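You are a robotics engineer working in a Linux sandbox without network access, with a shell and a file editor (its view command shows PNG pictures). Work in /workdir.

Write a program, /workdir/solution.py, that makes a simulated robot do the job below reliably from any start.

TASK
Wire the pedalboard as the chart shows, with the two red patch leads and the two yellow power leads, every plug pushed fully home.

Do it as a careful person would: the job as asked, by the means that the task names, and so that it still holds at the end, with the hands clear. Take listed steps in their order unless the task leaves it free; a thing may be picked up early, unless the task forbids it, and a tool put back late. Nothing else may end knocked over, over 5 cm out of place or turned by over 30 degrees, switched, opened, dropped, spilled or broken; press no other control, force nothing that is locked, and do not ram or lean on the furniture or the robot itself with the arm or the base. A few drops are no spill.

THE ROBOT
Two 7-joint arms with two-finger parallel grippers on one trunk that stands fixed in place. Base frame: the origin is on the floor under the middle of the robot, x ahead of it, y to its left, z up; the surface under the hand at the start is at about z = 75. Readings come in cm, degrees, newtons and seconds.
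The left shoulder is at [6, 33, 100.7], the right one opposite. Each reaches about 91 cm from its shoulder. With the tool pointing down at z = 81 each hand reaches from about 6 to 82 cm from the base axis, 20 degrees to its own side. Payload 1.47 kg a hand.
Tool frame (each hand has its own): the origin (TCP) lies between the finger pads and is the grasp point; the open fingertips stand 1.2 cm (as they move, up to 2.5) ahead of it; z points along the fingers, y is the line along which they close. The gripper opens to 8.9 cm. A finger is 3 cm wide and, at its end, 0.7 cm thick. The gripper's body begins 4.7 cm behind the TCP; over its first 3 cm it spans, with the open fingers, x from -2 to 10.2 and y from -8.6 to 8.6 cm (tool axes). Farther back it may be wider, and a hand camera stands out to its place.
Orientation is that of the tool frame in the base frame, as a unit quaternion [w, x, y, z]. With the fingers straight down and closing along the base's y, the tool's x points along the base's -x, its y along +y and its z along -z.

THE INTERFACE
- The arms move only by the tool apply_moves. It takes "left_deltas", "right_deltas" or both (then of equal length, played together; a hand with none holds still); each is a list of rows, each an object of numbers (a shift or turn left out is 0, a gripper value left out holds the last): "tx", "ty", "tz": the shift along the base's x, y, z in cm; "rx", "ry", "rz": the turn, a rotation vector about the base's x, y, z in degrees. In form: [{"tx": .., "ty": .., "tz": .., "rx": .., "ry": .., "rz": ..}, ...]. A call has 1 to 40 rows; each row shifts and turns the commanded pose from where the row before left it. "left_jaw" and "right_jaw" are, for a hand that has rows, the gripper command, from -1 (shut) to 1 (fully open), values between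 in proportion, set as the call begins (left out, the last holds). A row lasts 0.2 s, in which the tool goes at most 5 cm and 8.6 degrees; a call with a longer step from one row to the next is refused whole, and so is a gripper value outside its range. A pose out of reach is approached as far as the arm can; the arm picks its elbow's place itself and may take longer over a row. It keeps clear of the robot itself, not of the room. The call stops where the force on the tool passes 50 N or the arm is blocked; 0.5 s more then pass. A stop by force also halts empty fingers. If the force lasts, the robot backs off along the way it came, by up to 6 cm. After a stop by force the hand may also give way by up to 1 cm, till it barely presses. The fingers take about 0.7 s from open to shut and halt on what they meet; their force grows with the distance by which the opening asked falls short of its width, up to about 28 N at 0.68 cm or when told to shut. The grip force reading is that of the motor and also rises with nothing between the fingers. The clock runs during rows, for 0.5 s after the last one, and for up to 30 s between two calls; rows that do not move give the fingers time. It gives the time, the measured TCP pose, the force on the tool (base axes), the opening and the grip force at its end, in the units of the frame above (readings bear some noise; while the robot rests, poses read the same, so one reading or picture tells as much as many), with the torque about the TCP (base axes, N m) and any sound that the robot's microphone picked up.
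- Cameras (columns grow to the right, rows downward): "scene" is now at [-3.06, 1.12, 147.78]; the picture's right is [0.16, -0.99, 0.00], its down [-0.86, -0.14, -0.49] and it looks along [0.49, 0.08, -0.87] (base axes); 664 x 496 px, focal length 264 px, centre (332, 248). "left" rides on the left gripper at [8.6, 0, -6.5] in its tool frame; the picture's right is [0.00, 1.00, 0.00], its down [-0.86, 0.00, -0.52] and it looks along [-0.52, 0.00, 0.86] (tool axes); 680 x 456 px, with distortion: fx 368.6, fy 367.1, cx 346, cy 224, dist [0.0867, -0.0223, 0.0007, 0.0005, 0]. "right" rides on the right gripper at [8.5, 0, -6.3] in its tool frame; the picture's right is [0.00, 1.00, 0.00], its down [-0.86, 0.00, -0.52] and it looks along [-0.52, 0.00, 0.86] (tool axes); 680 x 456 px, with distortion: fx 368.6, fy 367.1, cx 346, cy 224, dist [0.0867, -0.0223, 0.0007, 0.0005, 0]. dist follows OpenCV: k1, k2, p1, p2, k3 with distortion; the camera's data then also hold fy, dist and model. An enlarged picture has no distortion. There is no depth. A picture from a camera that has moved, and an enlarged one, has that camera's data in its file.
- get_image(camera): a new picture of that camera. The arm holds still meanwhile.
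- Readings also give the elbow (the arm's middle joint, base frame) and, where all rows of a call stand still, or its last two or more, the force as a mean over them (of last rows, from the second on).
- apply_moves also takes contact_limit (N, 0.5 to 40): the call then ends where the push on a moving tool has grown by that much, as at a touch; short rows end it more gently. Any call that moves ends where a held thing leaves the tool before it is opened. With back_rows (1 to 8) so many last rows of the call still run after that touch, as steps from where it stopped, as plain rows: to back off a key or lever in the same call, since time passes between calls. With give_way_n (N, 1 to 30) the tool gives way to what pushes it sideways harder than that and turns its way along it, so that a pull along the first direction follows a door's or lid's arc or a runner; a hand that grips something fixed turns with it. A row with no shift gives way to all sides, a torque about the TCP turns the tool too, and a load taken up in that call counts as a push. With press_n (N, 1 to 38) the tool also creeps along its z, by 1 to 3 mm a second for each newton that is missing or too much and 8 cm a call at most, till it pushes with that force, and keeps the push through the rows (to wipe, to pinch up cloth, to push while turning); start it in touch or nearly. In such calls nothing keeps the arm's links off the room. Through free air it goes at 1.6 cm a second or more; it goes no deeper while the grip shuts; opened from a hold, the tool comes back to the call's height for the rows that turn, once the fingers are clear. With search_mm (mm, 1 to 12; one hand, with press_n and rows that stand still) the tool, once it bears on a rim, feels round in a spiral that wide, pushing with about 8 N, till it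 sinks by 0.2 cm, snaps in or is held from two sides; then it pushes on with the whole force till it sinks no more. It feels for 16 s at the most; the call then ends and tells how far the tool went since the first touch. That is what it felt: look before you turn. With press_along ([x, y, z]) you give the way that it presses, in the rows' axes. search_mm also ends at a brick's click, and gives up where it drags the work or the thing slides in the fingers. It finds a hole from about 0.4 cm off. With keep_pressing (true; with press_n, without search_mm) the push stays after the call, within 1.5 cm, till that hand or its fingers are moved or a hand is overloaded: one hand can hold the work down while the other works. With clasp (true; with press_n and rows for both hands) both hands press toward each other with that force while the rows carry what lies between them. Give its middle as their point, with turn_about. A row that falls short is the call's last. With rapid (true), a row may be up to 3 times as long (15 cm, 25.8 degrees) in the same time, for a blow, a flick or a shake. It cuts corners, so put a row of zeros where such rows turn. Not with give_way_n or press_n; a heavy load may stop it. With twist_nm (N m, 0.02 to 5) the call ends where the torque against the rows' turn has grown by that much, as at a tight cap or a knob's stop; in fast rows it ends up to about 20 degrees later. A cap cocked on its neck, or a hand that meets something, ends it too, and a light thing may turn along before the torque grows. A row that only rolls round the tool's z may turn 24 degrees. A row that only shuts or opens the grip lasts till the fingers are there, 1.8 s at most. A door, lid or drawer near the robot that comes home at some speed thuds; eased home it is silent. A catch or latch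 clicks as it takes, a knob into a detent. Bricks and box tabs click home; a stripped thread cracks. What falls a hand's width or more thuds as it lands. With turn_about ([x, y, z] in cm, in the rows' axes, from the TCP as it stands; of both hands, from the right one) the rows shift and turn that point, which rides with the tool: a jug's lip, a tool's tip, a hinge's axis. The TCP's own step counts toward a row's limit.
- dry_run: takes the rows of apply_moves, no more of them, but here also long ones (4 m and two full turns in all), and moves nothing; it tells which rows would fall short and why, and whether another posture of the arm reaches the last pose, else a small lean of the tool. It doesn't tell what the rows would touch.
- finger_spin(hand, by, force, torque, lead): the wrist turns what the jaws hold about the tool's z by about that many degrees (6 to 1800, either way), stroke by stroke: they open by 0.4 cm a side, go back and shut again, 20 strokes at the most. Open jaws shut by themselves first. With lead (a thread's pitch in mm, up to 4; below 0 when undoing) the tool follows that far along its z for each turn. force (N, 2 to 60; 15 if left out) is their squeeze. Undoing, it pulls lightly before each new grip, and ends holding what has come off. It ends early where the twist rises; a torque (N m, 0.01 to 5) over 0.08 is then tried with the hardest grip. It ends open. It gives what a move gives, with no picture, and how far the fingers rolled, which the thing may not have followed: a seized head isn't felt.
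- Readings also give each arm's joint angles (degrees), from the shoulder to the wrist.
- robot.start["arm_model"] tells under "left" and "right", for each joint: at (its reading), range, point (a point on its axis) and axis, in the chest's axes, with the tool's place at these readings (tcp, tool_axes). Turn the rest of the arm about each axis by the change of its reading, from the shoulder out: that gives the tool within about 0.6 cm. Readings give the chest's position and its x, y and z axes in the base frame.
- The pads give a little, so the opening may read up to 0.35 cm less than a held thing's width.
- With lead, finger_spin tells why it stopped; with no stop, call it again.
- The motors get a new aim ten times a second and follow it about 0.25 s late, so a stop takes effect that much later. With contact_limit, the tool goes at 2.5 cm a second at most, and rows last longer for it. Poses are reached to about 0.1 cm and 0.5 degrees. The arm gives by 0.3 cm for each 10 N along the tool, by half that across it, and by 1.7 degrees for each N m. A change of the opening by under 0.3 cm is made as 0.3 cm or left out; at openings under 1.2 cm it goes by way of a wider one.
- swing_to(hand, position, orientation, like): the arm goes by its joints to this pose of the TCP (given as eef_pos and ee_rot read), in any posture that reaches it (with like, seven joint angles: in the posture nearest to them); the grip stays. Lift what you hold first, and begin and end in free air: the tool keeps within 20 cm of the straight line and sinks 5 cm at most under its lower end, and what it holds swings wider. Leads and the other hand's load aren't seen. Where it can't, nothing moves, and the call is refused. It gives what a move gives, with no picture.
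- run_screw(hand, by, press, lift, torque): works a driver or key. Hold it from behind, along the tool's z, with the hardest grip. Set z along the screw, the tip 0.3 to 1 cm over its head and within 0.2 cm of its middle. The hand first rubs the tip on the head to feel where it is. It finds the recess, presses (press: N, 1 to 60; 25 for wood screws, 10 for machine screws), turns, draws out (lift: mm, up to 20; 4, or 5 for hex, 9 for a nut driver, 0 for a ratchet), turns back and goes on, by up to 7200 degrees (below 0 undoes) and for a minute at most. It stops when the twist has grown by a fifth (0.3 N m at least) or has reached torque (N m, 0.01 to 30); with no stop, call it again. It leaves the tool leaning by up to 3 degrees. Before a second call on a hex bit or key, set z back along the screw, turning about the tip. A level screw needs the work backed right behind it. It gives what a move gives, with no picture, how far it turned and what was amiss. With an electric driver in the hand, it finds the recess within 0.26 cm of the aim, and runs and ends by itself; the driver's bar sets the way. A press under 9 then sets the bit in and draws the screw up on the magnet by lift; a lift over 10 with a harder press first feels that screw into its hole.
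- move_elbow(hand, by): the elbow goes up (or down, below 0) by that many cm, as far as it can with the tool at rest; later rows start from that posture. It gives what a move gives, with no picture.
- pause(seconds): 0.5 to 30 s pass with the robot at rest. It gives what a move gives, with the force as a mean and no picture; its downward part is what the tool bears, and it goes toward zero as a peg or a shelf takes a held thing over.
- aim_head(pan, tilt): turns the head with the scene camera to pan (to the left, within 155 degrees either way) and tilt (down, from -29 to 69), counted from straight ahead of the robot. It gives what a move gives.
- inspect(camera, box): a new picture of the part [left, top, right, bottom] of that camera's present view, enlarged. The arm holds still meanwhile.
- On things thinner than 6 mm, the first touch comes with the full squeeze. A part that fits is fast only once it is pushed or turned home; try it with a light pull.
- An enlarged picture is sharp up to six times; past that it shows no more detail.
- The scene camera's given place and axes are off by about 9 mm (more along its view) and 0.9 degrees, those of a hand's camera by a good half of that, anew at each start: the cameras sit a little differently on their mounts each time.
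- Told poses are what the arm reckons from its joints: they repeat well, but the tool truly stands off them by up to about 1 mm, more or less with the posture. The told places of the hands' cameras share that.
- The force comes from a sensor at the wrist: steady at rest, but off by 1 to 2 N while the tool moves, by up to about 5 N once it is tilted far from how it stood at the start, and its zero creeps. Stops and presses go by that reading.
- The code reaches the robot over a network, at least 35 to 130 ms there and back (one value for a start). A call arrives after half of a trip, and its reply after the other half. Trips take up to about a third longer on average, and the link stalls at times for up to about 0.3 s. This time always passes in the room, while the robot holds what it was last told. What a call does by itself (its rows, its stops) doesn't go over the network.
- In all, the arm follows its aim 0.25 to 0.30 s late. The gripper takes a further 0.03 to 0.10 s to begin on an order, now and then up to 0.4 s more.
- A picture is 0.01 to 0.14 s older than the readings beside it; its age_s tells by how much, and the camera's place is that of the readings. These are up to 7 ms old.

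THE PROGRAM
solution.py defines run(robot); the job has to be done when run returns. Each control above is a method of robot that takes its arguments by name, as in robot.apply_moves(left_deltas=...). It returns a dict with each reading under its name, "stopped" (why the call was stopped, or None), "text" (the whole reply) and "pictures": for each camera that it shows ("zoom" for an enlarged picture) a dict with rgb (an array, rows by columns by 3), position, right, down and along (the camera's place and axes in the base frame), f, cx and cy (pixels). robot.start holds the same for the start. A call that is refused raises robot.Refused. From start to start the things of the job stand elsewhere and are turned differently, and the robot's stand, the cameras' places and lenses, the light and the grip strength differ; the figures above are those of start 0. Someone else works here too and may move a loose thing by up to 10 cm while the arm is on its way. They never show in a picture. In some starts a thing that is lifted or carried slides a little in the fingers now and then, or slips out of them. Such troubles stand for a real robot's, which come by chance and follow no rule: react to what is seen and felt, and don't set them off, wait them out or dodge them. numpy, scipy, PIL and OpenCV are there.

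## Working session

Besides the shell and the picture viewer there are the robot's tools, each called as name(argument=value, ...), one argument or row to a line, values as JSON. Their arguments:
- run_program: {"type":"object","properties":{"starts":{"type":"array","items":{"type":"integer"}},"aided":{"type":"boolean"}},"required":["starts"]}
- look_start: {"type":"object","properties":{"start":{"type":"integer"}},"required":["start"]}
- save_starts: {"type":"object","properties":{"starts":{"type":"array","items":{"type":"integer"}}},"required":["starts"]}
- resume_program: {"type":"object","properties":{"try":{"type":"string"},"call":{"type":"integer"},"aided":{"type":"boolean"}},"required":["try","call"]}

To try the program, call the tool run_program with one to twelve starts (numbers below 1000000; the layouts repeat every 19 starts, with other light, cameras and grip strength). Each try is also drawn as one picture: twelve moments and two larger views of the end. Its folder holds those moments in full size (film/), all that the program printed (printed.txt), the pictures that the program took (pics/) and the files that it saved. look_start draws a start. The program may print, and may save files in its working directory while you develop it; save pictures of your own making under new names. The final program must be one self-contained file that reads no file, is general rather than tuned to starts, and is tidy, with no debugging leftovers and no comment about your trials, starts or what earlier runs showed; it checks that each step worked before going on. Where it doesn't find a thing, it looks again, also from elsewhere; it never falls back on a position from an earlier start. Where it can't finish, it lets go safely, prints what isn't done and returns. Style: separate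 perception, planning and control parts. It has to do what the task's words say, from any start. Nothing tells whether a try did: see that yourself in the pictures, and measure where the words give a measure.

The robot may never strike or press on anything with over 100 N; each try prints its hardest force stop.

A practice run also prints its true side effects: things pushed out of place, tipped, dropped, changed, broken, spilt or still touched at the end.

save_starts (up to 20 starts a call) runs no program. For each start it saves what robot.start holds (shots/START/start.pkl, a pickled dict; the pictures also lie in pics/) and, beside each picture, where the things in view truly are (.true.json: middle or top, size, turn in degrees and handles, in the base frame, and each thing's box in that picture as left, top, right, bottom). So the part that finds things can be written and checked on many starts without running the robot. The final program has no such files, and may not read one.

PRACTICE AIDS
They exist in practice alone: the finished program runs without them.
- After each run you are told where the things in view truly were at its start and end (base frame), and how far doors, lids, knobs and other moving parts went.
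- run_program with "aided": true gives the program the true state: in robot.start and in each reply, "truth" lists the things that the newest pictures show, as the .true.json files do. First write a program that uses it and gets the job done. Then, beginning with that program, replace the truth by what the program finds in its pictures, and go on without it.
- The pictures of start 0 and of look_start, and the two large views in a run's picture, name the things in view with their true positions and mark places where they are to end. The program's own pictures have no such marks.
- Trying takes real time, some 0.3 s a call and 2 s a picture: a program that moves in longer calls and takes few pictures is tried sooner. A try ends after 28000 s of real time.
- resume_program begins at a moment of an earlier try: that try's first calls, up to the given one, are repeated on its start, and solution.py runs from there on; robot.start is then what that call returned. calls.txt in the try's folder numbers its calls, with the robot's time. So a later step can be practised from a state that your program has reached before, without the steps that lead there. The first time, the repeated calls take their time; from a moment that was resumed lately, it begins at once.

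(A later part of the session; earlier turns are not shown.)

```bash
cd /workdir && sed -n 1740,2180p solution.py
```

```text
    def zoom_on(self, camera, u_range, v_range, h_range):
        return self.zoom(camera, self.board.at(*np.meshgrid(u_range, v_range, h_range)))

    def front_views(self):
        return [self.zoom_on("scene", (-7, 9), v_range, (4, 8)) for v_range in ((-28, 4), (-4, 28))]

    def table_views(self, camera):
        return [self.zoom_on(camera, (-1, 30), (v - 15, v + 15), (0, 6)) for v in (0, 24, -24)]

    def seek_board(self):
        """The board's rough pose; the head turns where the board isn't in view."""
        for aim in (None, None, (0, 55), (25, 55), (-25, 55), (0, 42), (0, 66)):
            if aim:
                self.arms.reading = self.robot.aim_head(pan=aim[0], tilt=aim[1])
            board = find_board(self.look("scene"))
            if board:
                return board
        raise Trouble("the pedalboard isn't in view")

    def read_chart(self):
        for u_range, v_range in (((-36, -20), (-30, 30)), ((-46, -12), (-42, 42))):
            links = read_chart(self.zoom_on("scene", u_range, v_range, (2, 27)).rgb)
            if links:
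                return links
        raise Trouble("the chart can't be read")

    def picture_sockets(self):
        """Pictures of the sockets by each camera, those of the hands from many sides."""
        pictures = {"scene": [view.picture for view in self.front_views()]}
        self.board = fit_sockets(pictures["scene"], self.board, NO_MOUNT, (3, 3, 0, 3),
                                 (0, 0, 1.5, 0, 0, 1), (7, 0.6)).board
        for hand in HANDS:
            pictures[hand] = []
            for number in range(6):
                self.arms.move(hand, calibration_pose(self.board, hand, number))
                pictures[hand].append(self.look(hand).picture)
                if number == 0:
                    self.board = first_fit(pictures[hand][0], self.board)
            self.arms.park(hand)
        pictures["scene"] += [view.picture for view in self.front_views()]
        return pictures

    def calibrate(self, pictures, table):
        rig = fit_rig(pictures, replace(self.board, table=table))
        if not rig:
            raise Trouble("the cameras don't agree on the sockets")
        self.board, self.mounts = rig

    def track_board(self, views, slacks=(0.6,)):
        """Bring the board's pose up to date; False where too few sockets show near their places."""
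        fit = fit_sockets([view.picture for view in views], self.board, self.mounts["scene"],
                          (0.3, 0.3, 0, 0.5), np.zeros(6), slacks)
        if fit.support >= 2 and fit.board.moved_from(self.board) > 0.06:
            self.board = fit.board
        return fit.support >= 2

    def survey(self, known):
        """Survey the table from the head, and follow the board however far it has gone."""
        views = self.table_views("scene")
        if not self.track_board(views):
            self.board = replace(self.seek_board(), table=self.board.table)
            views = self.table_views("scene")
            if not self.track_board(views, (1.0, 0.6)) and not self.track_board(views, (4, 0.6)):
                raise Trouble("the sockets aren't in view")
        return survey_table(views, self.board, known)

    def glance(self, camera, known, proud):
        """Survey the table with any camera, the board and its sockets taken as they were."""
        return survey_table(self.table_views(camera), self.board, known, proud)

    def hanging_plug(self, hand, place):
        """The plug that hangs near a place, as the head and a hand see it once it is still."""
        around, last = place + 7.0 * np.r_[np.eye(3), -np.eye(3)], None
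        for _ in range(5):
            plug = hanging_plug([self.look(hand), self.zoom("scene", around)], place)
            if plug and last and np.linalg.norm(plug.tip - last.tip) < 0.3:
                return plug
            self.arms.reading = self.robot.pause(seconds=2.0)
            last = plug
        raise Trouble("no plug hangs still where it should")

    def held_plug(self, hand, expected, socket):
        """How a plug lies in the fingers before its socket, as the other hand's camera sees it."""
        pose, board = self.arms.pose(hand), self.board
        plug, hole = pose.place(expected), board.socket(socket)
        around = [plug.tip + plug.axis, plug.at(-2.4), plug.neck + UP, plug.neck - UP,
                  hole + UP + board.inward, hole - UP - board.inward]
        view = self.zoom(OTHER[hand], np.array(around))
        pixel = find_sockets(view, board, 1.0).get(socket)
        if pixel is None:
            views, pixel = self.front_views(), view.project(hole)
            if not self.track_board(views):
                self.track_board(views, (7, 0.6))
        seen, strength = held_plug(view, pixel - view.project(hole), pose, expected)
        return seen if strength > 0.32 else expected


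class Hands:
    """Takes plugs, puts them into sockets and lets them go."""

    def __init__(self, arms, eyes):
        self.arms, self.eyes = arms, eyes
        self.held = {}           # for each hand at work, its plug in the tool's frame, or None
        self.snapped = set()     # the sockets whose plugs snapped home or had a second push
        self.missed = []         # the plugs that a close look didn't show

    def holds(self, hand):
        plug = self.held.get(hand)
        return plug is not None and self.arms.width(hand) > 1.4 * plug.kind.radius

    def come_down(self, hand, pose, slack):
        """Lower open fingers to a pose; a touch within `slack` above it will do as well."""
        arms = self.arms
        arms.move(hand, pose.shifted(7.0 * UP))
        arms.settle(hand, pose.shifted(2.0 * UP), contact_limit=8)
        try:
            arms.move(hand, pose, speed=0.8, contact_limit=6)
        except Trouble:
            if arms.pose(hand).position[2] > pose.position[2] + slack:
                raise
            arms.move(hand, arms.pose(hand).shifted(BACK_OFF * UP))

    def feel_table(self, hand, pose):
        """The table's height, by a touch of the fingertips at about that pose."""
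        self.held[hand] = None
        try:
            self.arms.set_fingers(hand, 2.4)
            self.come_down(hand, pose.shifted(-0.8 * UP), 1.6)
            return self.arms.pose(hand).position[2] - FINGER_REACH - BACK_OFF
        finally:
            self.let_go(hand)

    def look_closely(self, hand, plug):
        """A plug as the hand above it sees it. Missed a second time, it counts as hidden."""
        seen = close_look(self.eyes.look(hand), self.eyes.board, plug)
        if not seen and not any(same_plug(plug, old) for old in self.missed):
            self.missed.append(plug)
            raise Trouble("the plug isn't where it was seen")
        return seen or plug

    def shut_on(self, hand, plug):
        arms, pose = self.arms, self.arms.pose(hand)
        arms.set_fingers(hand, 0.0)
        if abs(arms.width(hand) - 2 * plug.kind.radius) > 0.15:
            raise Trouble(f"the fingers shut to {arms.width(hand)} cm")
        self.held[hand] = plug_in_hand(plug, pose)

    def take(self, grasp):
        """Shut the fingers on a plug or on a cable."""
        arms, hand, plug, pose = self.arms, grasp.hand, grasp.plug, grasp.pose
        self.held[hand] = None
        arms.set_fingers(hand, grasp.opening)
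        arms.move(hand, hover_pose(self.eyes.board, pose))
        if not plug:
            self.come_down(hand, pose.shifted(-0.1 * UP), 0.3)
            return arms.set_fingers(hand, 0.0)
        if not plug.socket:
            plug = self.look_closely(hand, plug)
            pose = Pose(pose.position + (grip_point(plug) - grip_point(grasp.plug)) * [1, 1, 0],
                        pose.yaw + wrap(yaw_of(plug.axis) - yaw_of(grasp.plug.axis)))
        overlap = plug.neck[2] - pose.position[2] + FINGER_REACH
        self.come_down(hand, pose.shifted(grasp.ahead * plug.axis), max(0.15, overlap - 0.15))
        if grasp.ahead:
            arms.move(hand, pose.at_height(arms.pose(hand).position[2]), speed=1.5, contact_limit=6)
        self.shut_on(hand, plug)

    def catch(self, hand, place):
        """Take the plug that hangs from the other hand at about that place."""
        arms = self.arms
        arms.set_fingers(hand, 5.0)
        arms.move(hand, waiting_pose(hand, place, 10.0))
        plug = self.eyes.hanging_plug(hand, place)
        arms.move(hand, catching_pose(hand, plug, 6.0))
        arms.settle(hand, catching_pose(hand, plug))
        self.shut_on(hand, plug)

    def spread_ways(self, place):
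        return {hand: [spread_pose(hand, self.arms.pose(hand), place)] for hand in HANDS}

    def hang(self, hand, place):
        """Have a lead hang from a hand down to a place; the other hand goes along with that end."""
        arms, other = self.arms, OTHER[hand]
        ways = {hand: [hanging_pose(self.eyes.board, hand, self.held[hand])],
                other: [waiting_pose(other, place + 4.0 * UP, 0.0)]}
        if arms.pose(hand).position[2] < arms.pose(other).position[2] - 4:
            ways = {each: first + ways[each] for each, first in self.spread_ways(place).items()}
        if np.linalg.norm(arms.pose(hand).position - ways[hand][-1].position) > 0.5:
            arms.play(arms.rows(ways, 2.0, 8.0), contact_limit=8)

    def take_far_end(self, hand, place):
        """Catch the lead that hangs from the other hand, and hold it with both side by side.

        Where a plug slips from either hand on the way there, that hand catches it anew.
        """
        arms, aside = self.arms, waiting_pose(hand, place + [0.0, 12.0 * SIDE[hand], 10.0], 10.0)
        self.held[hand] = None
        arms.move(hand, replace(aside, tilt=-30.0))
        for _ in range(5):
            holders = [each for each in HANDS if self.holds(each)]
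            with suppress(*arms.troubles):
                if len(holders) == 1:
                    place = hanging_place(self.eyes.board, holders[0])
                    self.held[OTHER[holders[0]]] = None
                    self.hang(holders[0], place)
                    self.catch(OTHER[holders[0]], place)
                if holders:
                    arms.carry(self.spread_ways(place))
                return

    def depth(self, hand, socket):
        """How far the tip of the held plug is inside a socket."""
        board, plug = self.eyes.board, self.arms.pose(hand).place(self.held[hand])
        return (plug.tip - board.socket(socket)) @ board.inward

    def push_home(self, hand, socket):
        """Feed a plug in as far as it goes, giving way to side loads; True where it snaps home."""
        arms, plug, inward = self.arms, self.held[hand], self.eyes.board.inward
        deepest = min(plug.kind.shaft + 0.5, free_length(plug) - 0.05)
        self.snapped.discard(socket)
        arms.play({hand: [arms.row()] * 2})
        zero, searched = arms.force(hand), False
        for _ in range(50):
            load, depth = arms.force(hand) - zero, self.depth(hand, socket)
            push = -load @ inward
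            if "snap" in arms.reading["text"]:
                self.snapped.add(socket)
            if socket in self.snapped or push > plug.kind.push or depth > deepest:
                break
            if depth < 0.35 and push > 7 + 6 * ramp(depth, 0.1, 0.25):
                if searched:
                    break
                searched = True
                arms.search(hand, inward)
                continue
            feed = 0.15 if push > 12 or (push > 3 and depth < 0.4) else 0.3
            arms.nudge(hand, feed * inward + 0.04 * (load + push * inward))
        arms.nudge(hand, 0.04 * (arms.force(hand) - zero))
        return socket in self.snapped

    def sticks(self, hand, slack):
        """Whether the held plug withstands a light pull; `slack` is the force read in free air."""
        arms, inward = self.arms, self.eyes.board.inward
        for _ in range(3):
            arms.nudge(hand, -0.15 * inward)
            if (arms.force(hand) - slack) @ inward > 3:
                arms.nudge(hand, 0.15 * inward)
                return True
        return False

    def unplug(self, hand, socket):
        """Draw a plug out of its socket, giving up where the board follows it."""
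        arms, inward = self.arms, self.eyes.board.inward
        zero = arms.force(hand)
        self.snapped.discard(socket)
        for _ in range(30):
            load, depth = arms.force(hand) - zero, self.depth(hand, socket)
            pull = load @ inward
            if depth < -0.5:
                break
            if pull > 28 or (pull > 9 and depth < SOCKETS[socket][1].shaft - 1.2):
                arms.nudge(hand, 0.06 * load)
                raise Trouble(f"the plug doesn't come out of {socket}")
            arms.nudge(hand, -0.3 * inward + 0.04 * (load - pull * inward))
        arms.carry({hand: [arms.pose(hand).shifted(-(STAND_OFF + depth) * inward)]})

    def bring(self, hand, socket):
        """Carry a plug to its socket; the other hand keeps up if it holds the lead too."""
        arms, board = self.arms, self.eyes.board
        goals = {hand: aimed_pose(board, hand, self.held[hand], socket)}
        if self.holds(OTHER[hand]):
            goals[OTHER[hand]] = watching_pose(board, OTHER[hand], socket)
        arms.carry({each: way_between(board, arms.pose(each), goal)
                    for each, goal in goals.items()})

    def plug_in(self, hand, socket):
        """From before a socket: see how the plug lies in the fingers, aim it and push it home."""
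        arms, eyes = self.arms, self.eyes
        if OTHER[hand] not in self.held:
            with suppress(Trouble):
                arms.move(OTHER[hand], watching_pose(eyes.board, OTHER[hand], socket))
        for _ in range(3):
            plug = self.held[hand] = eyes.held_plug(hand, self.held[hand], socket)
            if not -0.45 < plug.axis[2] < 0.65 or free_length(plug) < 0.7 * plug.kind.shaft:
                raise Trouble("the plug has slid too far in the fingers")
            arms.settle(hand, aimed_pose(eyes.board, hand, plug, socket, 0.6), contact_limit=6)
            slack = arms.force(hand)
            if self.push_home(hand, socket) or self.sticks(hand, slack):
                return
            arms.move(hand, aimed_pose(eyes.board, hand, plug, socket), speed=4.0)
        raise Trouble(f"the plug doesn't go into {socket}")

    def let_go(self, hand):
        """Open the fingers, draw them up gently, out of the cables, and park the hand."""
        arms, inward = self.arms, self.eyes.board.inward
        del self.held[hand]
        for opening, rise in ((max(arms.width(hand), 1.0) + 1.0, 3.5), (4.5, 6.0)):
            with suppress(*arms.troubles):
                arms.set_fingers(hand, opening)
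                back = -rise * arms.pose(hand).axes[:, 2]
                back -= max(back @ inward, 0.0) * inward
                arms.move(hand, arms.pose(hand).shifted(back), contact_limit=8)
        with suppress(*arms.troubles):
            arms.park(hand)


class Job:
    """Surveys the table, picks the next step and carries it out, till the wiring is done."""

    def __init__(self, robot):
        self.arms = Arms(robot)
        self.eyes = Eyes(self.arms)
        self.hands = Hands(self.arms, self.eyes)
        self.troubles = self.arms.troubles
        self.links = None
        self.known = []          # the leads as last seen or handled
        self.taken = []          # the steps so far

    def prepare(self):
        """Read the chart, and measure the board, the table and the cameras' mounts."""
        eyes = self.eyes
        self.park()
        eyes.board = eyes.seek_board()
        links = eyes.read_chart()
        pictures = eyes.picture_sockets()
        eyes.calibrate(pictures, TABLE_Z)
        hand, pose = touching_pose(eyes.glance("scene", [], {}))
        eyes.calibrate(pictures, self.hands.feel_table(hand, pose))
        self.links = links

    def park(self):
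        for hand in sorted(HANDS, key=lambda hand: -self.arms.pose(hand).position[2]):
            with suppress(*self.troubles):
                self.arms.park(hand)

    def feasible(self, grasp, way=()):
        poses = [hover_pose(self.eyes.board, grasp.pose), grasp.pose, *way]
        return self.arms.reaches(grasp.hand, poses)

    def put_down(self, survey, lead, wired, which):
        """Have these hands lay what they still hold on clear table, one after the other."""
        arms = self.arms
        for hand in which:
            anchors = [plug.tail for plug in wired.plugs]
            anchors += [arms.pose(OTHER[hand]).position] * self.hands.holds(OTHER[hand])
            if 0.08 < arms.width(hand) < 2.5:
                with suppress(*self.troubles):
                    arms.carry({hand: resting_way(survey, lead, arms.pose(hand), anchors)})
            self.hands.let_go(hand)

    def wire(self, survey, step, wired):
        """Put a step's plugs into their sockets; each one that is in joins the lead `wired`."""
        hands, lead = self.hands, step.grasp.lead
        self.arms.carry({step.grasp.hand: step.way})
        if len(step.sockets) == 2:
            with suppress(*self.troubles):
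                hands.take_far_end(OTHER[step.grasp.hand], step.spot)
        for hand in HANDS * len(step.sockets):
            loose = [each for each in hands.held if not hands.holds(each)]
            self.put_down(survey, lead, wired, loose)
            if hand in hands.held:
                with suppress(*self.troubles):
                    if len(step.sockets) == 2:
                        hands.bring(hand, step.sockets[hand])
                    hands.plug_in(hand, step.sockets[hand])
                    wired.plugs.append(plug_in_socket(self.eyes.board, step.sockets[hand]))
                    hands.let_go(hand)

    def carry_out(self, survey, step):
        hands, grasp, lead = self.hands, step.grasp, step.grasp.lead
        hands.take(grasp)
        if not step.sockets:
            self.arms.carry({grasp.hand: step.way})
        elif not step.way:
            hands.push_home(grasp.hand, grasp.socket)
            hands.snapped.add(grasp.socket)
        else:
            if grasp.socket:
                hands.unplug(grasp.hand, grasp.socket)
            ends = [plug for plug in lead.plugs if plug.socket and plug is not grasp.plug]
            wired = Lead(lead.kind, ends, None)
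            self.known = [other for other in self.known if other is not lead] + [wired]
            try:
                self.wire(survey, step, wired)
            finally:
                self.put_down(survey, lead, wired, list(hands.held))

    def unseated(self, survey):
        """The sockets whose plugs stand out, or neither snapped nor show that they are home."""
        return [name for name, by in survey.proud.items()
                if (by is not None and by > 0.35)
                or (name not in self.hands.snapped and (by is None or by > 0.15))]

    def look_round(self):
        """Survey the table from the head and, while plugs are missing, from the hands too."""
        survey = self.eyes.survey(self.known)
        for hand in HANDS:
            if survey.missing:
                with suppress(*self.troubles):
                    self.arms.move(hand, overview_pose(survey.board, hand))
                    survey = min(survey, self.eyes.glance(hand, self.known, survey.proud),
                                 key=lambda each: each.missing)
                self.park()
        self.known = survey.leads
        return survey

    def advance(self, survey):
        """Take the best step that the arms can make; False where there is none."""
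        steps = next_steps(survey, self.links, self.unseated(survey), self.taken)
        step = next((step for step in steps[:40] if self.feasible(step.grasp, step.way)), None)
        if step:
            self.taken.append(step)
            with suppress(*self.troubles):
                self.carry_out(survey, step)
            for hand in list(self.hands.held):
                self.hands.let_go(hand)
        return step is not None

    def work(self):
        """Do the job, and give what is left undone."""
        undone, idle = ["the board and its chart weren't made out"], 0
        while idle < 4:
            idle += 1
            with suppress(*self.troubles):
                if not self.links:
                    self.prepare()
                survey = self.look_round()
                undone = [f"no lead joins {a} and {b}" for a, b in open_links(survey, self.links)]
                undone += [f"the plug in {name} isn't fully home" for name in self.unseated(survey)]
                if not undone or len(self.taken) == MOST_STEPS:
                    break
                if self.advance(survey):
                    idle = 0
            self.park()
        return undone


def run(robot):
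    for item in Job(robot).work():
        print("Not done:", item)
```

run_program(
  starts=[296,297,298,299,300,301,302,303,304,305,306,307],
  aided=false,
)

```text
start 296: the program ran to its end; ended at 739 s after 350 calls; force stops 0; side effects: none; picture: runs/043_start296/film.png
truly, at the start (base frame, cm): red patch lead middle [42.5, 7.8, 75.4]; jack plug middle [45.2, -1.5, 75.7], turned 178.0 degrees; jack plug middle [39.2, -1.2, 75.7], turned 178.0 degrees; red patch lead middle [41.3, -23.0, 75.4]; jack plug middle [40.0, -13.4, 75.7], turned -11.0 degrees; jack plug middle [45.9, -14.6, 75.7], turned -11.0 degrees; yellow power lead middle [37.4, 18.9, 75.2]; power plug middle [36.6, 7.1, 75.5], turned 161.0 degrees; power plug middle [30.9, 9.0, 75.5], turned 161.0 degrees; yellow power lead middle [26.7, -20.2, 75.1]; power plug middle [29.5, -8.7, 75.5], turned -29.0 degrees; power plug middle [34.8, -11.6, 75.5], turned -29.0 degrees; pedalboard middle [57.7, -9.7, 79.7], turned -84.0 degrees; purple key switch middle [45.7, -52.8, 76.5], turned -180.0 degrees; orange key switch middle [54.1, -52.8, 76.5], turned -90.0 degrees; switch rack middle [49.9, -55.0, 75.5], turned -90.0 degrees
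truly, at the end (base frame, cm): red patch lead middle [41.5, -0.2, 79.1]; jack plug middle [49.9, -0.5, 80.4], turned -84.0 degrees; jack plug middle [49.3, 4.3, 80.4], turned -83.0 degrees; red patch lead middle [42.7, -10.2, 79.1]; jack plug middle [51.3, -12.8, 80.4], turned -85.0 degrees; jack plug middle [50.8, -8.0, 80.4], turned -83.0 degrees; yellow power lead middle [43.3, -19.3, 78.0]; power plug middle [49.6, -4.3, 80.4], turned -84.0 degrees; power plug middle [52.7, -32.8, 80.4], turned -84.0 degrees; yellow power lead middle [41.3, -23.9, 77.1]; power plug middle [50.9, -16.7, 80.4], turned -84.0 degrees; power plug middle [52.3, -29.0, 80.4], turned -84.0 degrees; purple key switch middle [45.7, -52.8, 76.5], turned -180.0 degrees; blue key switch middle [49.9, -57.2, 76.5], turned 0.0 degrees; switch rack middle [49.9, -55.0, 75.5], turned -90.0 degrees; orange key switch middle [54.1, -52.8, 76.5], turned -90.0 degrees

start 297: the program ran to its end; ended at 777 s after 370 calls; force stops 0; side effects: none; picture: runs/043_start297/film.png
truly, at the start (base frame, cm): red patch lead middle [52.0, 30.3, 75.4]; jack plug middle [55.5, 21.3, 75.7], turned -177.0 degrees; jack plug middle [49.5, 20.9, 75.7], turned -177.0 degrees; red patch lead middle [51.7, -5.9, 75.5]; jack plug middle [49.8, 3.6, 75.7], turned -6.0 degrees; jack plug middle [56.0, 2.8, 75.7], turned -7.0 degrees; yellow power lead middle [38.8, 37.0, 75.2]; power plug middle [47.5, 29.0, 75.5], turned -147.0 degrees; power plug middle [42.5, 25.7, 75.5], turned -147.0 degrees; yellow power lead middle [47.4, 1.8, 75.2]; power plug middle [45.0, 13.4, 75.5], turned -3.0 degrees; power plug middle [51.0, 13.1, 75.5], turned -3.0 degrees; pedalboard middle [65.3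, 9.2, 79.7], turned -89.0 degrees; purple key switch middle [55.7, -32.8, 76.5], turned -180.0 degrees; orange key switch middle [64.1, -32.8, 76.5], turned -90.0 degrees; switch rack middle [59.9, -35.0, 75.5], turned -90.0 degrees
truly, at the end (base frame, cm): red patch lead middle [50.2, 20.1, 79.1]; jack plug middle [58.4, 19.1, 80.4], turned -89.0 degrees; jack plug middle [58.3, 23.8, 80.4], turned -88.0 degrees; red patch lead middle [49.5, 9.1, 79.6]; jack plug middle [58.6, 11.5, 80.4], turned -89.0 degrees; jack plug middle [58.7, 6.7, 80.4], turned -88.0 degrees; yellow power lead middle [50.3, 0.8, 77.8]; power plug middle [57.8, 15.2, 80.4], turned -89.0 degrees; power plug middle [58.3, -13.3, 80.4], turned -89.0 degrees; yellow power lead middle [47.9, -3.2, 77.0]; power plug middle [58.0, 2.9, 80.4], turned -89.0 degrees; power plug middle [58.3, -9.5, 80.4], turned -89.0 degrees; purple key switch middle [55.7, -32.8, 76.5], turned -180.0 degrees; keypad case middle [60.9, -51.0, 76.7], turned -90.0 degrees; blue key switch middle [59.9, -37.2, 76.5], turned 0.0 degrees

start 298: the program ran to its end; ended at 784 s after 360 calls; force stops 0; side effects: none; picture: runs/043_start298/film.png
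truly, at the start (base frame, cm): red patch lead middle [50.2, 15.0, 75.4]; jack plug middle [56.7, 7.9, 75.7], turned -155.0 degrees; jack plug middle [51.3, 5.4, 75.7], turned -155.0 degrees; red patch lead middle [51.2, -26.3, 75.4]; jack plug middle [50.9, -16.6, 75.7], turned -16.0 degrees; jack plug middle [56.6, -18.3, 75.7], turned -16.0 degrees; yellow power lead middle [40.4, 17.3, 75.2]; power plug middle [45.8, 6.8, 75.5], turned -167.0 degrees; power plug middle [40.0, 5.4, 75.5], turned -167.0 degrees; yellow power lead middle [48.6, -16.6, 75.2]; power plug middle [47.9, -6.8, 75.5], turned 14.0 degrees; power plug middle [53.7, -5.3, 75.5], turned 14.0 degrees; pedalboard middle [68.2, -9.9, 79.7], turned -89.0 degrees; purple key switch middle [55.7, -52.8, 76.5], turned -180.0 degrees
truly, at the end (base frame, cm): red patch lead middle [52.0, 2.1, 79.5]; jack plug middle [61.1, 4.7, 80.4], turned -89.0 degrees; jack plug middle [61.1, -0.1, 80.4], turned -88.0 degrees; red patch lead middle [53.3, -9.0, 79.1]; jack plug middle [61.5, -12.4, 80.4], turned -89.0 degrees; jack plug middle [61.4, -7.7, 80.4], turned -88.0 degrees; yellow power lead middle [53.2, -18.4, 77.8]; power plug middle [60.6, -3.9, 80.4], turned -88.0 degrees; power plug middle [61.3, -32.5, 80.4], turned -88.0 degrees; yellow power lead middle [51.4, -20.2, 77.2]; power plug middle [61.2, -28.7, 80.4], turned -88.0 degrees; purple key switch middle [55.7, -52.8, 76.5], turned -180.0 degrees; blue key switch middle [59.9, -57.2, 76.5], turned 0.0 degrees; switch rack middle [59.9, -55.0, 75.5], turned -90.0 degrees

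start 299: the program ran to its end; ended at 811 s after 386 calls; force stops 0; side effects: none; picture: runs/043_start299/film.png
truly, at the start (base frame, cm): red patch lead middle [57.6, 33.2, 75.4]; jack plug middle [57.5, 23.5, 75.7], turned 161.0 degrees; jack plug middle [51.8, 25.5, 75.7], turned 161.0 degrees; red patch lead middle [54.8, -5.2, 75.5]; jack plug middle [52.1, 4.0, 75.7], turned -2.0 degrees; jack plug middle [58.0, 3.9, 75.7], turned -1.0 degrees; yellow power lead middle [47.6, 28.7, 75.2]; power plug middle [47.5, 16.8, 75.5], turned 165.0 degrees; power plug middle [41.7, 18.4, 75.5], turned 165.0 degrees; yellow power lead middle [52.7, -16.1, 75.2]; power plug middle [47.1, -5.7, 75.5], turned 14.0 degrees; power plug middle [52.9, -4.2, 75.5], turned 14.0 degrees; pedalboard middle [66.9, 10.6, 79.7], turned -90.0 degrees
truly, at the end (base frame, cm): red patch lead middle [52.0, 22.0, 79.2]; jack plug middle [60.3, 20.6, 80.4], turned -91.0 degrees; jack plug middle [60.3, 25.4, 80.4], turned -90.0 degrees; red patch lead middle [51.1, 10.8, 79.6]; jack plug middle [60.3, 13.0, 80.4], turned -90.0 degrees; jack plug middle [60.2, 8.2, 80.4], turned -90.0 degrees; yellow power lead middle [51.6, 2.6, 78.0]; power plug middle [59.6, 16.8, 80.4], turned -90.0 degrees; power plug middle [59.5, -11.8, 80.4], turned -90.0 degrees; yellow power lead middle [49.1, -1.7, 77.1]; power plug middle [59.5, 4.4, 80.4], turned -90.0 degrees; power plug middle [59.4, -8.0, 80.4], turned -90.0 degrees; purple key switch middle [55.7, -32.8, 76.5], turned -180.0 degrees; keypad case middle [60.9, -51.0, 76.7], turned -90.0 degrees; blue key switch middle [59.9, -37.2, 76.5], turned 0.0 degrees

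start 300: the program ran to its end; ended at 761 s after 346 calls; force stops 0; side effects: none; picture: runs/043_start300/film.png
truly, at the start (base frame, cm): red patch lead middle [45.2, 20.3, 75.4]; jack plug middle [50.9, 12.5, 75.7], turned -162.0 degrees; jack plug middle [45.2, 10.6, 75.7], turned -162.0 degrees; red patch lead middle [50.7, -14.2, 75.4]; jack plug middle [45.4, -6.1, 75.7], turned 15.0 degrees; jack plug middle [51.2, -4.5, 75.7], turned 15.0 degrees; yellow power lead middle [33.5, 23.7, 75.2]; power plug middle [40.1, 14.0, 75.5], turned -160.0 degrees; power plug middle [34.5, 11.9, 75.5], turned -160.0 degrees; yellow power lead middle [38.5, -24.4, 75.2]; power plug middle [35.7, -12.9, 75.5], turned -1.0 degrees; power plug middle [41.7, -13.1, 75.5], turned -1.0 degrees; pedalboard middle [61.7, 1.6, 79.7], turned -87.0 degrees
truly, at the end (base frame, cm): red patch lead middle [46.3, 12.1, 79.0]; jack plug middle [54.6, 11.3, 80.4], turned -88.0 degrees; jack plug middle [54.3, 16.1, 80.4], turned -87.0 degrees; red patch lead middle [45.8, 1.0, 79.5]; jack plug middle [54.8, 3.7, 80.4], turned -88.0 degrees; jack plug middle [55.1, -1.1, 80.4], turned -87.0 degrees; yellow power lead middle [46.8, -7.1, 78.0]; power plug middle [54.0, 7.5, 80.4], turned -87.0 degrees; power plug middle [55.2, -21.1, 80.4], turned -87.0 degrees; yellow power lead middle [44.5, -11.5, 77.1]; power plug middle [54.6, -4.9, 80.4], turned -87.0 degrees; power plug middle [55.0, -17.3, 80.4], turned -87.0 degrees; purple key switch middle [50.7, -42.8, 76.5], turned -180.0 degrees; blue key switch middle [54.9, -47.2, 76.5], turned 0.0 degrees; switch rack middle [54.9, -45.0, 75.5], turned -90.0 degrees; keypad case middle [55.9, -61.0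, 76.7], turned -90.0 degrees

start 301: the program ran to its end; ended at 804 s after 367 calls; force stops 0; side effects: none; picture: runs/043_start301/film.png
truly, at the start (base frame, cm): red patch lead middle [49.1, 6.2, 75.4]; jack plug middle [52.7, -2.8, 75.7], turned -176.0 degrees; jack plug middle [46.7, -3.2, 75.7], turned -176.0 degrees; red patch lead middle [50.1, -29.1, 75.4]; jack plug middle [45.1, -20.9, 75.7], turned 13.0 degrees; jack plug middle [51.0, -19.5, 75.7], turned 13.0 degrees; yellow power lead middle [37.2, 16.7, 75.2]; power plug middle [40.0, 5.2, 75.5], turned 179.0 degrees; power plug middle [34.0, 5.4, 75.5], turned 179.0 degrees; yellow power lead middle [39.8, -23.0, 75.2]; power plug middle [39.7, -11.5, 75.5], turned -8.0 degrees; power plug middle [45.7, -12.4, 75.5], turned -8.0 degrees; pedalboard middle [63.1, -9.4, 79.7], turned -92.0 degrees; purple key switch middle [50.7, -52.8, 76.5], turned -180.0 degrees
truly, at the end (base frame, cm): red patch lead middle [48.5, 2.6, 79.2]; jack plug middle [56.8, 0.9, 80.4], turned -93.0 degrees; jack plug middle [57.0, 5.6, 80.4], turned -91.0 degrees; red patch lead middle [47.3, -8.7, 79.5]; jack plug middle [56.5, -6.7, 80.4], turned -92.0 degrees; jack plug middle [56.3, -11.6, 80.4], turned -92.0 degrees; yellow power lead middle [47.6, -16.9, 77.8]; power plug middle [55.9, -2.9, 80.4], turned -92.0 degrees; power plug middle [54.8, -31.5, 80.4], turned -92.0 degrees; yellow power lead middle [45.1, -20.0, 77.0]; power plug middle [55.0, -27.7, 80.4], turned -92.0 degrees; purple key switch middle [50.7, -52.8, 76.5], turned -180.0 degrees; blue key switch middle [54.9, -57.2, 76.5], turned 0.0 degrees; switch rack middle [54.9, -55.0, 75.5], turned -90.0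 degrees; orange key switch middle [59.1, -52.8, 76.5], turned -90.0 degrees

start 302: the program ran to its end; ended at 722 s after 346 calls; force stops 0; side effects: none; picture: runs/043_start302/film.png
truly, at the start (base frame, cm): red patch lead middle [43.7, 20.7, 75.4]; jack plug middle [46.8, 11.6, 75.7], turned -179.0 degrees; jack plug middle [40.8, 11.5, 75.7], turned -179.0 degrees; red patch lead middle [42.2, -14.4, 75.4]; jack plug middle [39.9, -5.0, 75.7], turned -4.0 degrees; jack plug middle [45.9, -5.5, 75.7], turned -4.0 degrees; yellow power lead middle [30.1, 17.8, 75.2]; power plug middle [34.1, 6.7, 75.5], turned -175.0 degrees; power plug middle [28.1, 6.2, 75.5], turned -175.0 degrees; yellow power lead middle [31.3, -14.4, 75.2]; power plug middle [27.5, -3.2, 75.5], turned 4.0 degrees; power plug middle [33.5, -2.8, 75.5], turned 4.0 degrees; pedalboard middle [57.5, -2.6, 79.7], turned -93.0 degrees; purple key switch middle [45.7, -42.8, 76.5], turned -180.0 degrees; wiring chart middle [79.0, 7.6, 88.3], turned -95.0 degrees
truly, at the end (base frame, cm): red patch lead middle [42.3, 10.5, 79.6]; jack plug middle [51.6, 12.6, 80.4], turned -93.0 degrees; jack plug middle [51.4, 7.8, 80.4], turned -93.0 degrees; red patch lead middle [41.7, -1.7, 79.5]; jack plug middle [50.8, 0.2, 80.4], turned -93.0 degrees; jack plug middle [50.7, -4.6, 80.4], turned -93.0 degrees; yellow power lead middle [41.8, -9.8, 78.0]; power plug middle [50.4, 4.0, 80.4], turned -93.0 degrees; power plug middle [48.9, -24.6, 80.4], turned -93.0 degrees; yellow power lead middle [39.2, -14.0, 77.1]; power plug middle [49.8, -8.4, 80.4], turned -93.0 degrees; power plug middle [49.2, -20.8, 80.4], turned -93.0 degrees; purple key switch middle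 [45.7, -42.8, 76.5], turned -180.0 degrees; blue key switch middle [49.9, -47.2, 76.5], turned 0.0 degrees; switch rack middle [49.9, -45.0, 75.5], turned -90.0 degrees; orange key switch middle [54.1, -42.8, 76.5], turned -90.0 degrees

start 303: the program ran to its end; ended at 727 s after 347 calls; force stops 0; side effects: none; picture: runs/043_start303/film.png
truly, at the start (base frame, cm): red patch lead middle [47.2, 23.9, 75.4]; jack plug middle [47.7, 14.3, 75.7], turned 165.0 degrees; jack plug middle [41.9, 15.8, 75.7], turned 165.0 degrees; red patch lead middle [48.7, -5.7, 75.4]; jack plug middle [41.9, 1.2, 75.7], turned 26.0 degrees; jack plug middle [47.3, 3.9, 75.7], turned 26.0 degrees; yellow power lead middle [33.7, 20.0, 75.2]; power plug middle [36.8, 8.6, 75.5], turned -180.0 degrees; power plug middle [30.8, 8.6, 75.5], turned -180.0 degrees; yellow power lead middle [34.7, -21.1, 75.2]; power plug middle [30.5, -10.0, 75.5], turned 6.0 degrees; power plug middle [36.5, -9.4, 75.5], turned 6.0 degrees; pedalboard middle [58.0, 4.1, 79.7], turned -88.0 degrees; purple key switch middle [45.7, -42.8, 76.5], turned -180.0 degrees
truly, at the end (base frame, cm): red patch lead middle [42.6, 14.9, 79.1]; jack plug middle [50.9, 13.8, 80.4], turned -88.0 degrees; jack plug middle [50.8, 18.6, 80.4], turned -87.0 degrees; red patch lead middle [42.2, 3.6, 79.5]; jack plug middle [51.2, 6.2, 80.4], turned -88.0 degrees; jack plug middle [51.4, 1.4, 80.4], turned -88.0 degrees; yellow power lead middle [43.0, -4.5, 78.0]; power plug middle [50.4, 10.0, 80.4], turned -88.0 degrees; power plug middle [51.4, -18.6, 80.4], turned -88.0 degrees; yellow power lead middle [40.7, -8.9, 77.1]; power plug middle [50.8, -2.4, 80.4], turned -88.0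 degrees; power plug middle [51.2, -14.8, 80.4], turned -88.0 degrees; purple key switch middle [45.7, -42.8, 76.5], turned -180.0 degrees; blue key switch middle [49.9, -47.2, 76.5], turned 0.0 degrees; switch rack middle [49.9, -45.0, 75.5], turned -90.0 degrees; orange key switch middle [54.1, -42.8, 76.5], turned -90.0 degrees

start 304: the program ran to its end; ended at 779 s after 374 calls; force stops 0; side effects: none; picture: runs/043_start304/film.png
truly, at the start (base frame, cm): red patch lead middle [37.6, 11.5, 75.4]; jack plug middle [41.1, 2.5, 75.7], turned -177.0 degrees; jack plug middle [35.1, 2.1, 75.7], turned -177.0 degrees; red patch lead middle [36.2, -21.4, 75.4]; jack plug middle [35.4, -11.8, 75.7], turned -13.0 degrees; jack plug middle [41.3, -13.1, 75.7], turned -13.0 degrees; yellow power lead middle [26.6, 23.4, 75.2]; power plug middle [31.1, 12.5, 75.5], turned -172.0 degrees; power plug middle [25.2, 11.7, 75.5], turned -172.0 degrees; yellow power lead middle [27.3, -14.0, 75.2]; power plug middle [23.8, -2.7, 75.5], turned 3.0 degrees; power plug middle [29.8, -2.4, 75.5], turned 3.0 degrees; pedalboard middle [52.0, -8.0, 79.7], turned -86.0 degrees; purple key switch middle [40.7, -47.8, 76.5], turned -180.0 degrees; orange key switch middle [49.1, -47.8, 76.5], turned -90.0 degrees; switch rack middle [44.9, -50.0, 75.5], turned -90.0 degrees
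truly, at the end (base frame, cm): red patch lead middle [35.7, 3.4, 79.5]; jack plug middle [44.7, 6.4, 80.4], turned -86.0 degrees; jack plug middle [44.9, 1.7, 80.4], turned -87.0 degrees; red patch lead middle [36.4, -8.7, 79.5]; jack plug middle [45.4, -5.9, 80.4], turned -87.0 degrees; jack plug middle [45.6, -10.7, 80.4], turned -86.0 degrees; yellow power lead middle [37.3, -16.9, 78.0]; power plug middle [44.4, -2.2, 80.4], turned -86.0 degrees; power plug middle [46.1, -30.7, 80.4], turned -87.0 degrees; yellow power lead middle [35.1, -21.3, 77.1]; power plug middle [45.1, -14.5, 80.4], turned -87.0 degrees; power plug middle [45.8, -26.9, 80.4], turned -87.0 degrees; purple key switch middle [40.7, -47.8, 76.5], turned -180.0 degrees; blue key switch middle [44.9, -52.2, 76.5], turned 0.0 degrees; switch rack middle [44.9, -50.0, 75.5], turned -90.0 degrees; orange key switch middle [49.1, -47.8, 76.5], turned -90.0 degrees

start 305: the program ran to its end; ended at 795 s after 377 calls; force stops 0; side effects: none; picture: runs/043_start305/film.png
truly, at the start (base frame, cm): red patch lead middle [52.5, 12.6, 75.4]; jack plug middle [53.3, 2.9, 75.7], turned 167.0 degrees; jack plug middle [47.5, 4.3, 75.7], turned 167.0 degrees; red patch lead middle [52.2, -27.6, 75.4]; jack plug middle [45.9, -20.2, 75.7], turned 22.0 degrees; jack plug middle [51.4, -18.0, 75.7], turned 23.0 degrees; yellow power lead middle [46.5, 0.1, 75.2]; power plug middle [53.1, -10.4, 75.5], turned 176.0 degrees; power plug middle [47.1, -10.0, 75.5], turned 176.0 degrees; yellow power lead middle [37.1, -23.8, 75.2]; power plug middle [35.2, -12.1, 75.5], turned -6.0 degrees; power plug middle [41.2, -12.7, 75.5], turned -6.0 degrees; pedalboard middle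 [63.8, -7.7, 79.7], turned -91.0 degrees; purple key switch middle [50.7, -52.8, 76.5], turned -180.0 degrees
truly, at the end (base frame, cm): red patch lead middle [48.2, 4.9, 79.5]; jack plug middle [57.3, 7.2, 80.4], turned -92.0 degrees; jack plug middle [57.3, 2.4, 80.4], turned -91.0 degrees; red patch lead middle [48.9, -6.4, 79.1]; jack plug middle [57.0, -10.0, 80.4], turned -92.0 degrees; jack plug middle [57.2, -5.2, 80.4], turned -91.0 degrees; yellow power lead middle [48.6, -15.9, 78.1]; power plug middle [55.9, -30.0, 80.4], turned -92.0 degrees; yellow power lead middle [45.7, -19.6, 77.4]; power plug middle [56.3, -13.8, 80.4], turned -91.0 degrees; power plug middle [56.0, -26.2, 80.4], turned -91.0 degrees; purple key switch middle [50.7, -52.8, 76.5], turned -180.0 degrees; blue key switch middle [54.9, -57.2, 76.5], turned 0.0 degrees; switch rack middle [54.9, -55.0, 75.5], turned -90.0 degrees; orange key switch middle [59.1, -52.8, 76.5], turned -90.0 degrees

start 306: the program ran to its end; ended at 583 s after 290 calls; force stops 0; side effects: none; picture: runs/043_start306/film.png
truly, at the start (base frame, cm): red patch lead middle [41.2, 9.7, 75.4]; jack plug middle [42.3, 0.1, 75.7], turned 169.0 degrees; jack plug middle [36.4, 1.3, 75.7], turned 169.0 degrees; red patch lead middle [42.3, -23.0, 75.4]; jack plug middle [36.8, -15.0, 75.7], turned 16.0 degrees; jack plug middle [42.6, -13.4, 75.7], turned 16.0 degrees; yellow power lead middle [27.5, 1.1, 75.2]; power plug middle [28.6, -10.3, 75.5], turned 177.0 degrees; power plug middle [22.6, -10.0, 75.5], turned 177.0 degrees; yellow power lead middle [26.9, -12.3, 75.3]; power plug middle [23.4, -0.8, 75.5], turned -2.0 degrees; power plug middle [29.4, -1.0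, 75.5], turned -2.0 degrees; pedalboard middle [53.7, -2.6, 79.7], turned -89.0 degrees; wiring chart middle [75.8, 2.8, 88.3], turned -98.0 degrees
truly, at the end (base frame, cm): red patch lead middle [37.6, 9.4, 79.5]; jack plug middle [46.8, 12.1, 80.4], turned -89.0 degrees; jack plug middle [46.8, 7.2, 80.4], turned -89.0 degrees; red patch lead middle [39.0, -1.6, 79.1]; jack plug middle [47.1, -5.1, 80.4], turned -90.0 degrees; jack plug middle [47.0, -0.4, 80.4], turned -88.0 degrees; yellow power lead middle [38.9, -10.7, 77.5]; power plug middle [46.2, 3.4, 80.4], turned -89.0 degrees; power plug middle [46.8, -25.2, 80.4], turned -89.0 degrees; yellow power lead middle [44.1, 7.8, 78.3]; power plug middle [36.1, -1.0, 75.5], turned 130.0 degrees; power plug middle [41.1, 0.4, 76.5], turned -124.0 degrees; purple key switch middle [40.7, -47.8, 76.5], turned -180.0 degrees; blue key switch middle [44.9, -52.2, 76.5], turned 0.0 degrees; switch rack middle [44.9, -50.0, 75.5], turned -90.0 degrees; orange key switch middle [49.1, -47.8, 76.5], turned -90.0 degrees
Not done: no lead joins delay DC and supply 12V

start 307: the program ran to its end; ended at 862 s after 410 calls; force stops 0; side effects: none; picture: runs/043_start307/film.png
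truly, at the start (base frame, cm): red patch lead middle [47.0, 34.4, 75.4]; jack plug middle [48.3, 24.8, 75.7], turned 169.0 degrees; jack plug middle [42.4, 25.9, 75.7], turned 169.0 degrees; red patch lead middle [41.4, -11.2, 75.4]; jack plug middle [41.2, -1.5, 75.7], turned -17.0 degrees; jack plug middle [46.9, -3.3, 75.7], turned -17.0 degrees; yellow power lead middle [31.6, 26.7, 75.2]; power plug middle [37.6, 16.5, 75.5], turned -165.0 degrees; power plug middle [31.8, 14.9, 75.5], turned -165.0 degrees; yellow power lead middle [40.4, 5.6, 75.2]; power plug middle [41.9, 17.1, 75.5], turned -17.0 degrees; power plug middle [47.6, 15.3, 75.5], turned -17.0 degrees; pedalboard middle [58.4, 13.8, 79.7], turned -89.0 degrees; wiring chart middle [76.9, 7.1, 88.3], turned -91.0 degrees
truly, at the end (base frame, cm): red patch lead middle [42.4, 26.0, 79.5]; jack plug middle [51.5, 28.5, 80.4], turned -90.0 degrees; jack plug middle [51.6, 23.7, 80.4], turned -89.0 degrees; red patch lead middle [43.5, 14.7, 78.9]; jack plug middle [51.7, 11.4, 80.4], turned -90.0 degrees; jack plug middle [51.7, 16.1, 80.4], turned -89.0 degrees; yellow power lead middle [43.1, 5.4, 78.3]; power plug middle [50.9, 19.9, 80.4], turned -89.0 degrees; power plug middle [51.2, -8.7, 80.4], turned -89.0 degrees; yellow power lead middle [40.9, 2.0, 77.1]; power plug middle [51.1, 7.5, 80.4], turned -91.0 degrees; power plug middle [51.2, -4.9, 80.4], turned -89.0 degrees; keypad case middle [50.9, -51.0, 76.7], turned -90.0 degrees; purple key switch middle [45.7, -32.8, 76.5], turned -180.0 degrees; blue key switch middle [49.9, -37.2, 76.5], turned 0.0 degrees; switch rack middle [49.9, -35.0, 75.5], turned -90.0 degrees
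```

View /workdir/runs/043_start306/film.png

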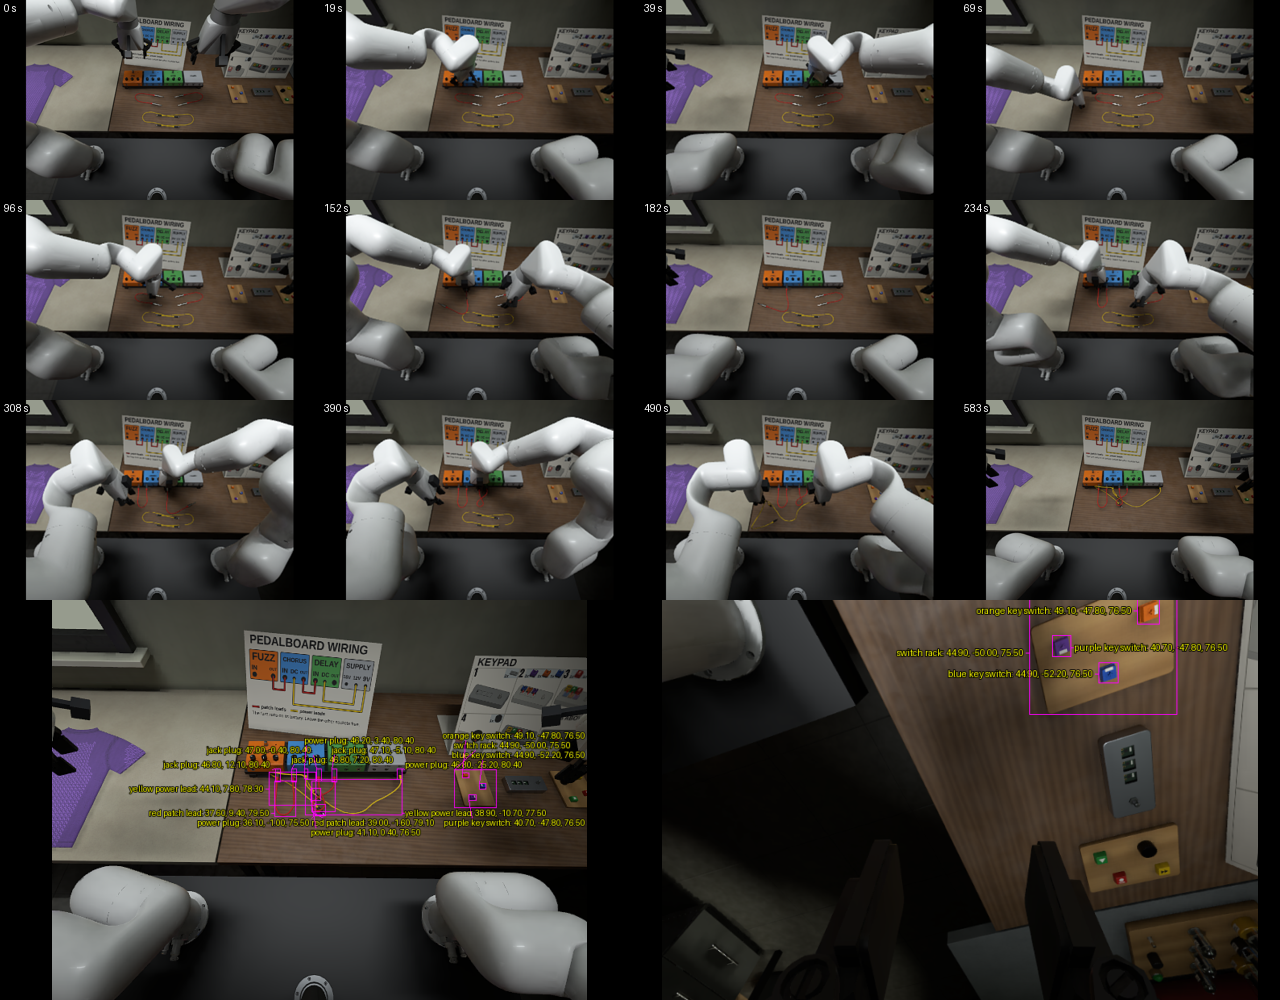

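```bash
cd /workdir && ls runs/043_start306 runs/043_start306/film runs/043_start306/pics | head -120; tail -n 110 runs/043_start306/calls.txt | cut -c1-200
```

```text
runs/043_start306:
calls.txt
film
film.png
pics
printed.txt
solution.py

runs/043_start306/film:
00_0s.png
01_19s.png
02_39s.png
03_69s.png
04_96s.png
05_152s.png
06_182s.png
07_234s.png
08_308s.png
09_390s.png
10_490s.png
11_583s.png

runs/043_start306/pics:
000_left.json
000_left.png
000_right.json
000_right.png
000_scene.json
000_scene.png
004_scene.json
004_scene.png
005_zoom.json
005_zoom.png
006_zoom.json
006_zoom.png
007_zoom.json
007_zoom.png
010_left.json
010_left.png
012_left.json
012_left.png
015_left.json
015_left.png
017_left.json
017_left.png
019_left.json
019_left.png
022_left.json
022_left.png
026_right.json
026_right.png
028_right.json
028_right.png
031_right.json
031_right.png
033_right.json
033_right.png
035_right.json
035_right.png
038_right.json
038_right.png
040_zoom.json
040_zoom.png
041_zoom.json
041_zoom.png
042_zoom.json
042_zoom.png
044_zoom.json
044_zoom.png
045_zoom.json
045_zoom.png
061_zoom.json
061_zoom.png
063_zoom.json
063_zoom.png
064_zoom.json
064_zoom.png
069_left.json
069_left.png
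080_zoom.json
080_zoom.png
109_zoom.json
109_zoom.png
110_zoom.json
110_zoom.png
111_zoom.json
111_zoom.png
116_left.json
116_left.png
125_zoom.json
125_zoom.png
157_zoom.json
157_zoom.png
158_zoom.json
158_zoom.png
159_zoom.json
159_zoom.png
163_right.json
163_right.png
173_zoom.json
173_zoom.png
201_zoom.json
201_zoom.png
202_zoom.json
202_zoom.png
203_zoom.json
203_zoom.png
208_right.json
208_right.png
216_zoom.json
216_zoom.png
247_zoom.json
247_zoom.png
248_zoom.json
248_zoom.png
249_zoom.json
249_zoom.png
253_left.json
253_left.png
266_right.json
181 350.9 s apply_moves
182 369.9 s apply_moves
183 375.3 s apply_moves
184 375.3 s inspect
185 377.0 s apply_moves
186 377.9 s apply_moves
187 378.7 s apply_moves
188 379.5 s apply_moves
189 380.5 s apply_moves
190 381.2 s apply_moves
191 382.0 s apply_moves
192 382.8 s apply_moves
193 383.6 s apply_moves
194 384.3 s apply_moves
195 385.1 s apply_moves
196 385.9 s apply_moves
197 386.7 s apply_moves
198 387.4 s apply_moves
199 388.2 s apply_moves
200 389.0 s apply_moves
201 389.8 s apply_moves
202 390.5 s apply_moves
203 391.3 s apply_moves
204 392.1 s apply_moves
205 392.8 s apply_moves
206 393.6 s apply_moves
207 395.4 s apply_moves
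208 397.6 s apply_moves
209 399.1 s apply_moves
210 402.3 s apply_moves
211 406.2 s apply_moves
212 411.8 s apply_moves
213 411.8 s inspect
214 411.9 s inspect
215 411.9 s inspect
216 414.3 s dry_run
217 415.7 s apply_moves
218 419.7 s apply_moves
219 419.7 s get_image
220 421.1 s apply_moves
221 423.9 s apply_moves
222 424.9 s apply_moves
223 428.4 s apply_moves
224 432.0 s apply_moves
225 433.3 s apply_moves
226 455.0 s apply_moves
227 458.8 s apply_moves
228 463.9 s apply_moves
229 465.3 s apply_moves
230 467.7 s apply_moves
231 467.7 s get_image
232 467.8 s inspect
233 470.9 s pause
234 470.9 s get_image
235 471.0 s inspect
236 472.5 s apply_moves
237 473.9 s apply_moves
238 475.7 s apply_moves
239 490.2 s apply_moves
240 504.5 s apply_moves
241 504.6 s inspect
242 506.9 s apply_moves
243 507.9 s apply_moves
244 508.9 s apply_moves
245 509.6 s apply_moves
246 510.4 s apply_moves
247 511.2 s apply_moves
248 512.0 s apply_moves
249 512.7 s apply_moves
250 513.5 s apply_moves
251 514.3 s apply_moves
252 515.0 s apply_moves
253 516.8 s apply_moves
254 519.0 s apply_moves
255 520.6 s apply_moves
256 523.8 s apply_moves
257 527.4 s apply_moves
258 529.0 s swing_to
259 542.4 s apply_moves
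260 547.8 s apply_moves
261 547.8 s inspect
262 549.3 s apply_moves
263 550.3 s apply_moves
264 551.1 s apply_moves
265 551.9 s apply_moves
266 552.6 s apply_moves
267 553.4 s apply_moves
268 554.2 s apply_moves
269 554.9 s apply_moves
270 555.7 s apply_moves
271 556.5 s apply_moves
272 557.2 s apply_moves
273 559.5 s apply_moves
274 561.6 s apply_moves
275 563.2 s apply_moves
276 566.4 s apply_moves
277 569.1 s apply_moves
278 574.7 s apply_moves
279 574.8 s inspect
280 574.8 s inspect
281 574.9 s inspect
282 577.3 s inspect
283 577.4 s inspect
284 577.5 s inspect
285 579.9 s inspect
286 580.0 s inspect
287 580.0 s inspect
288 582.4 s inspect
289 582.4 s inspect
290 582.5 s inspect
```

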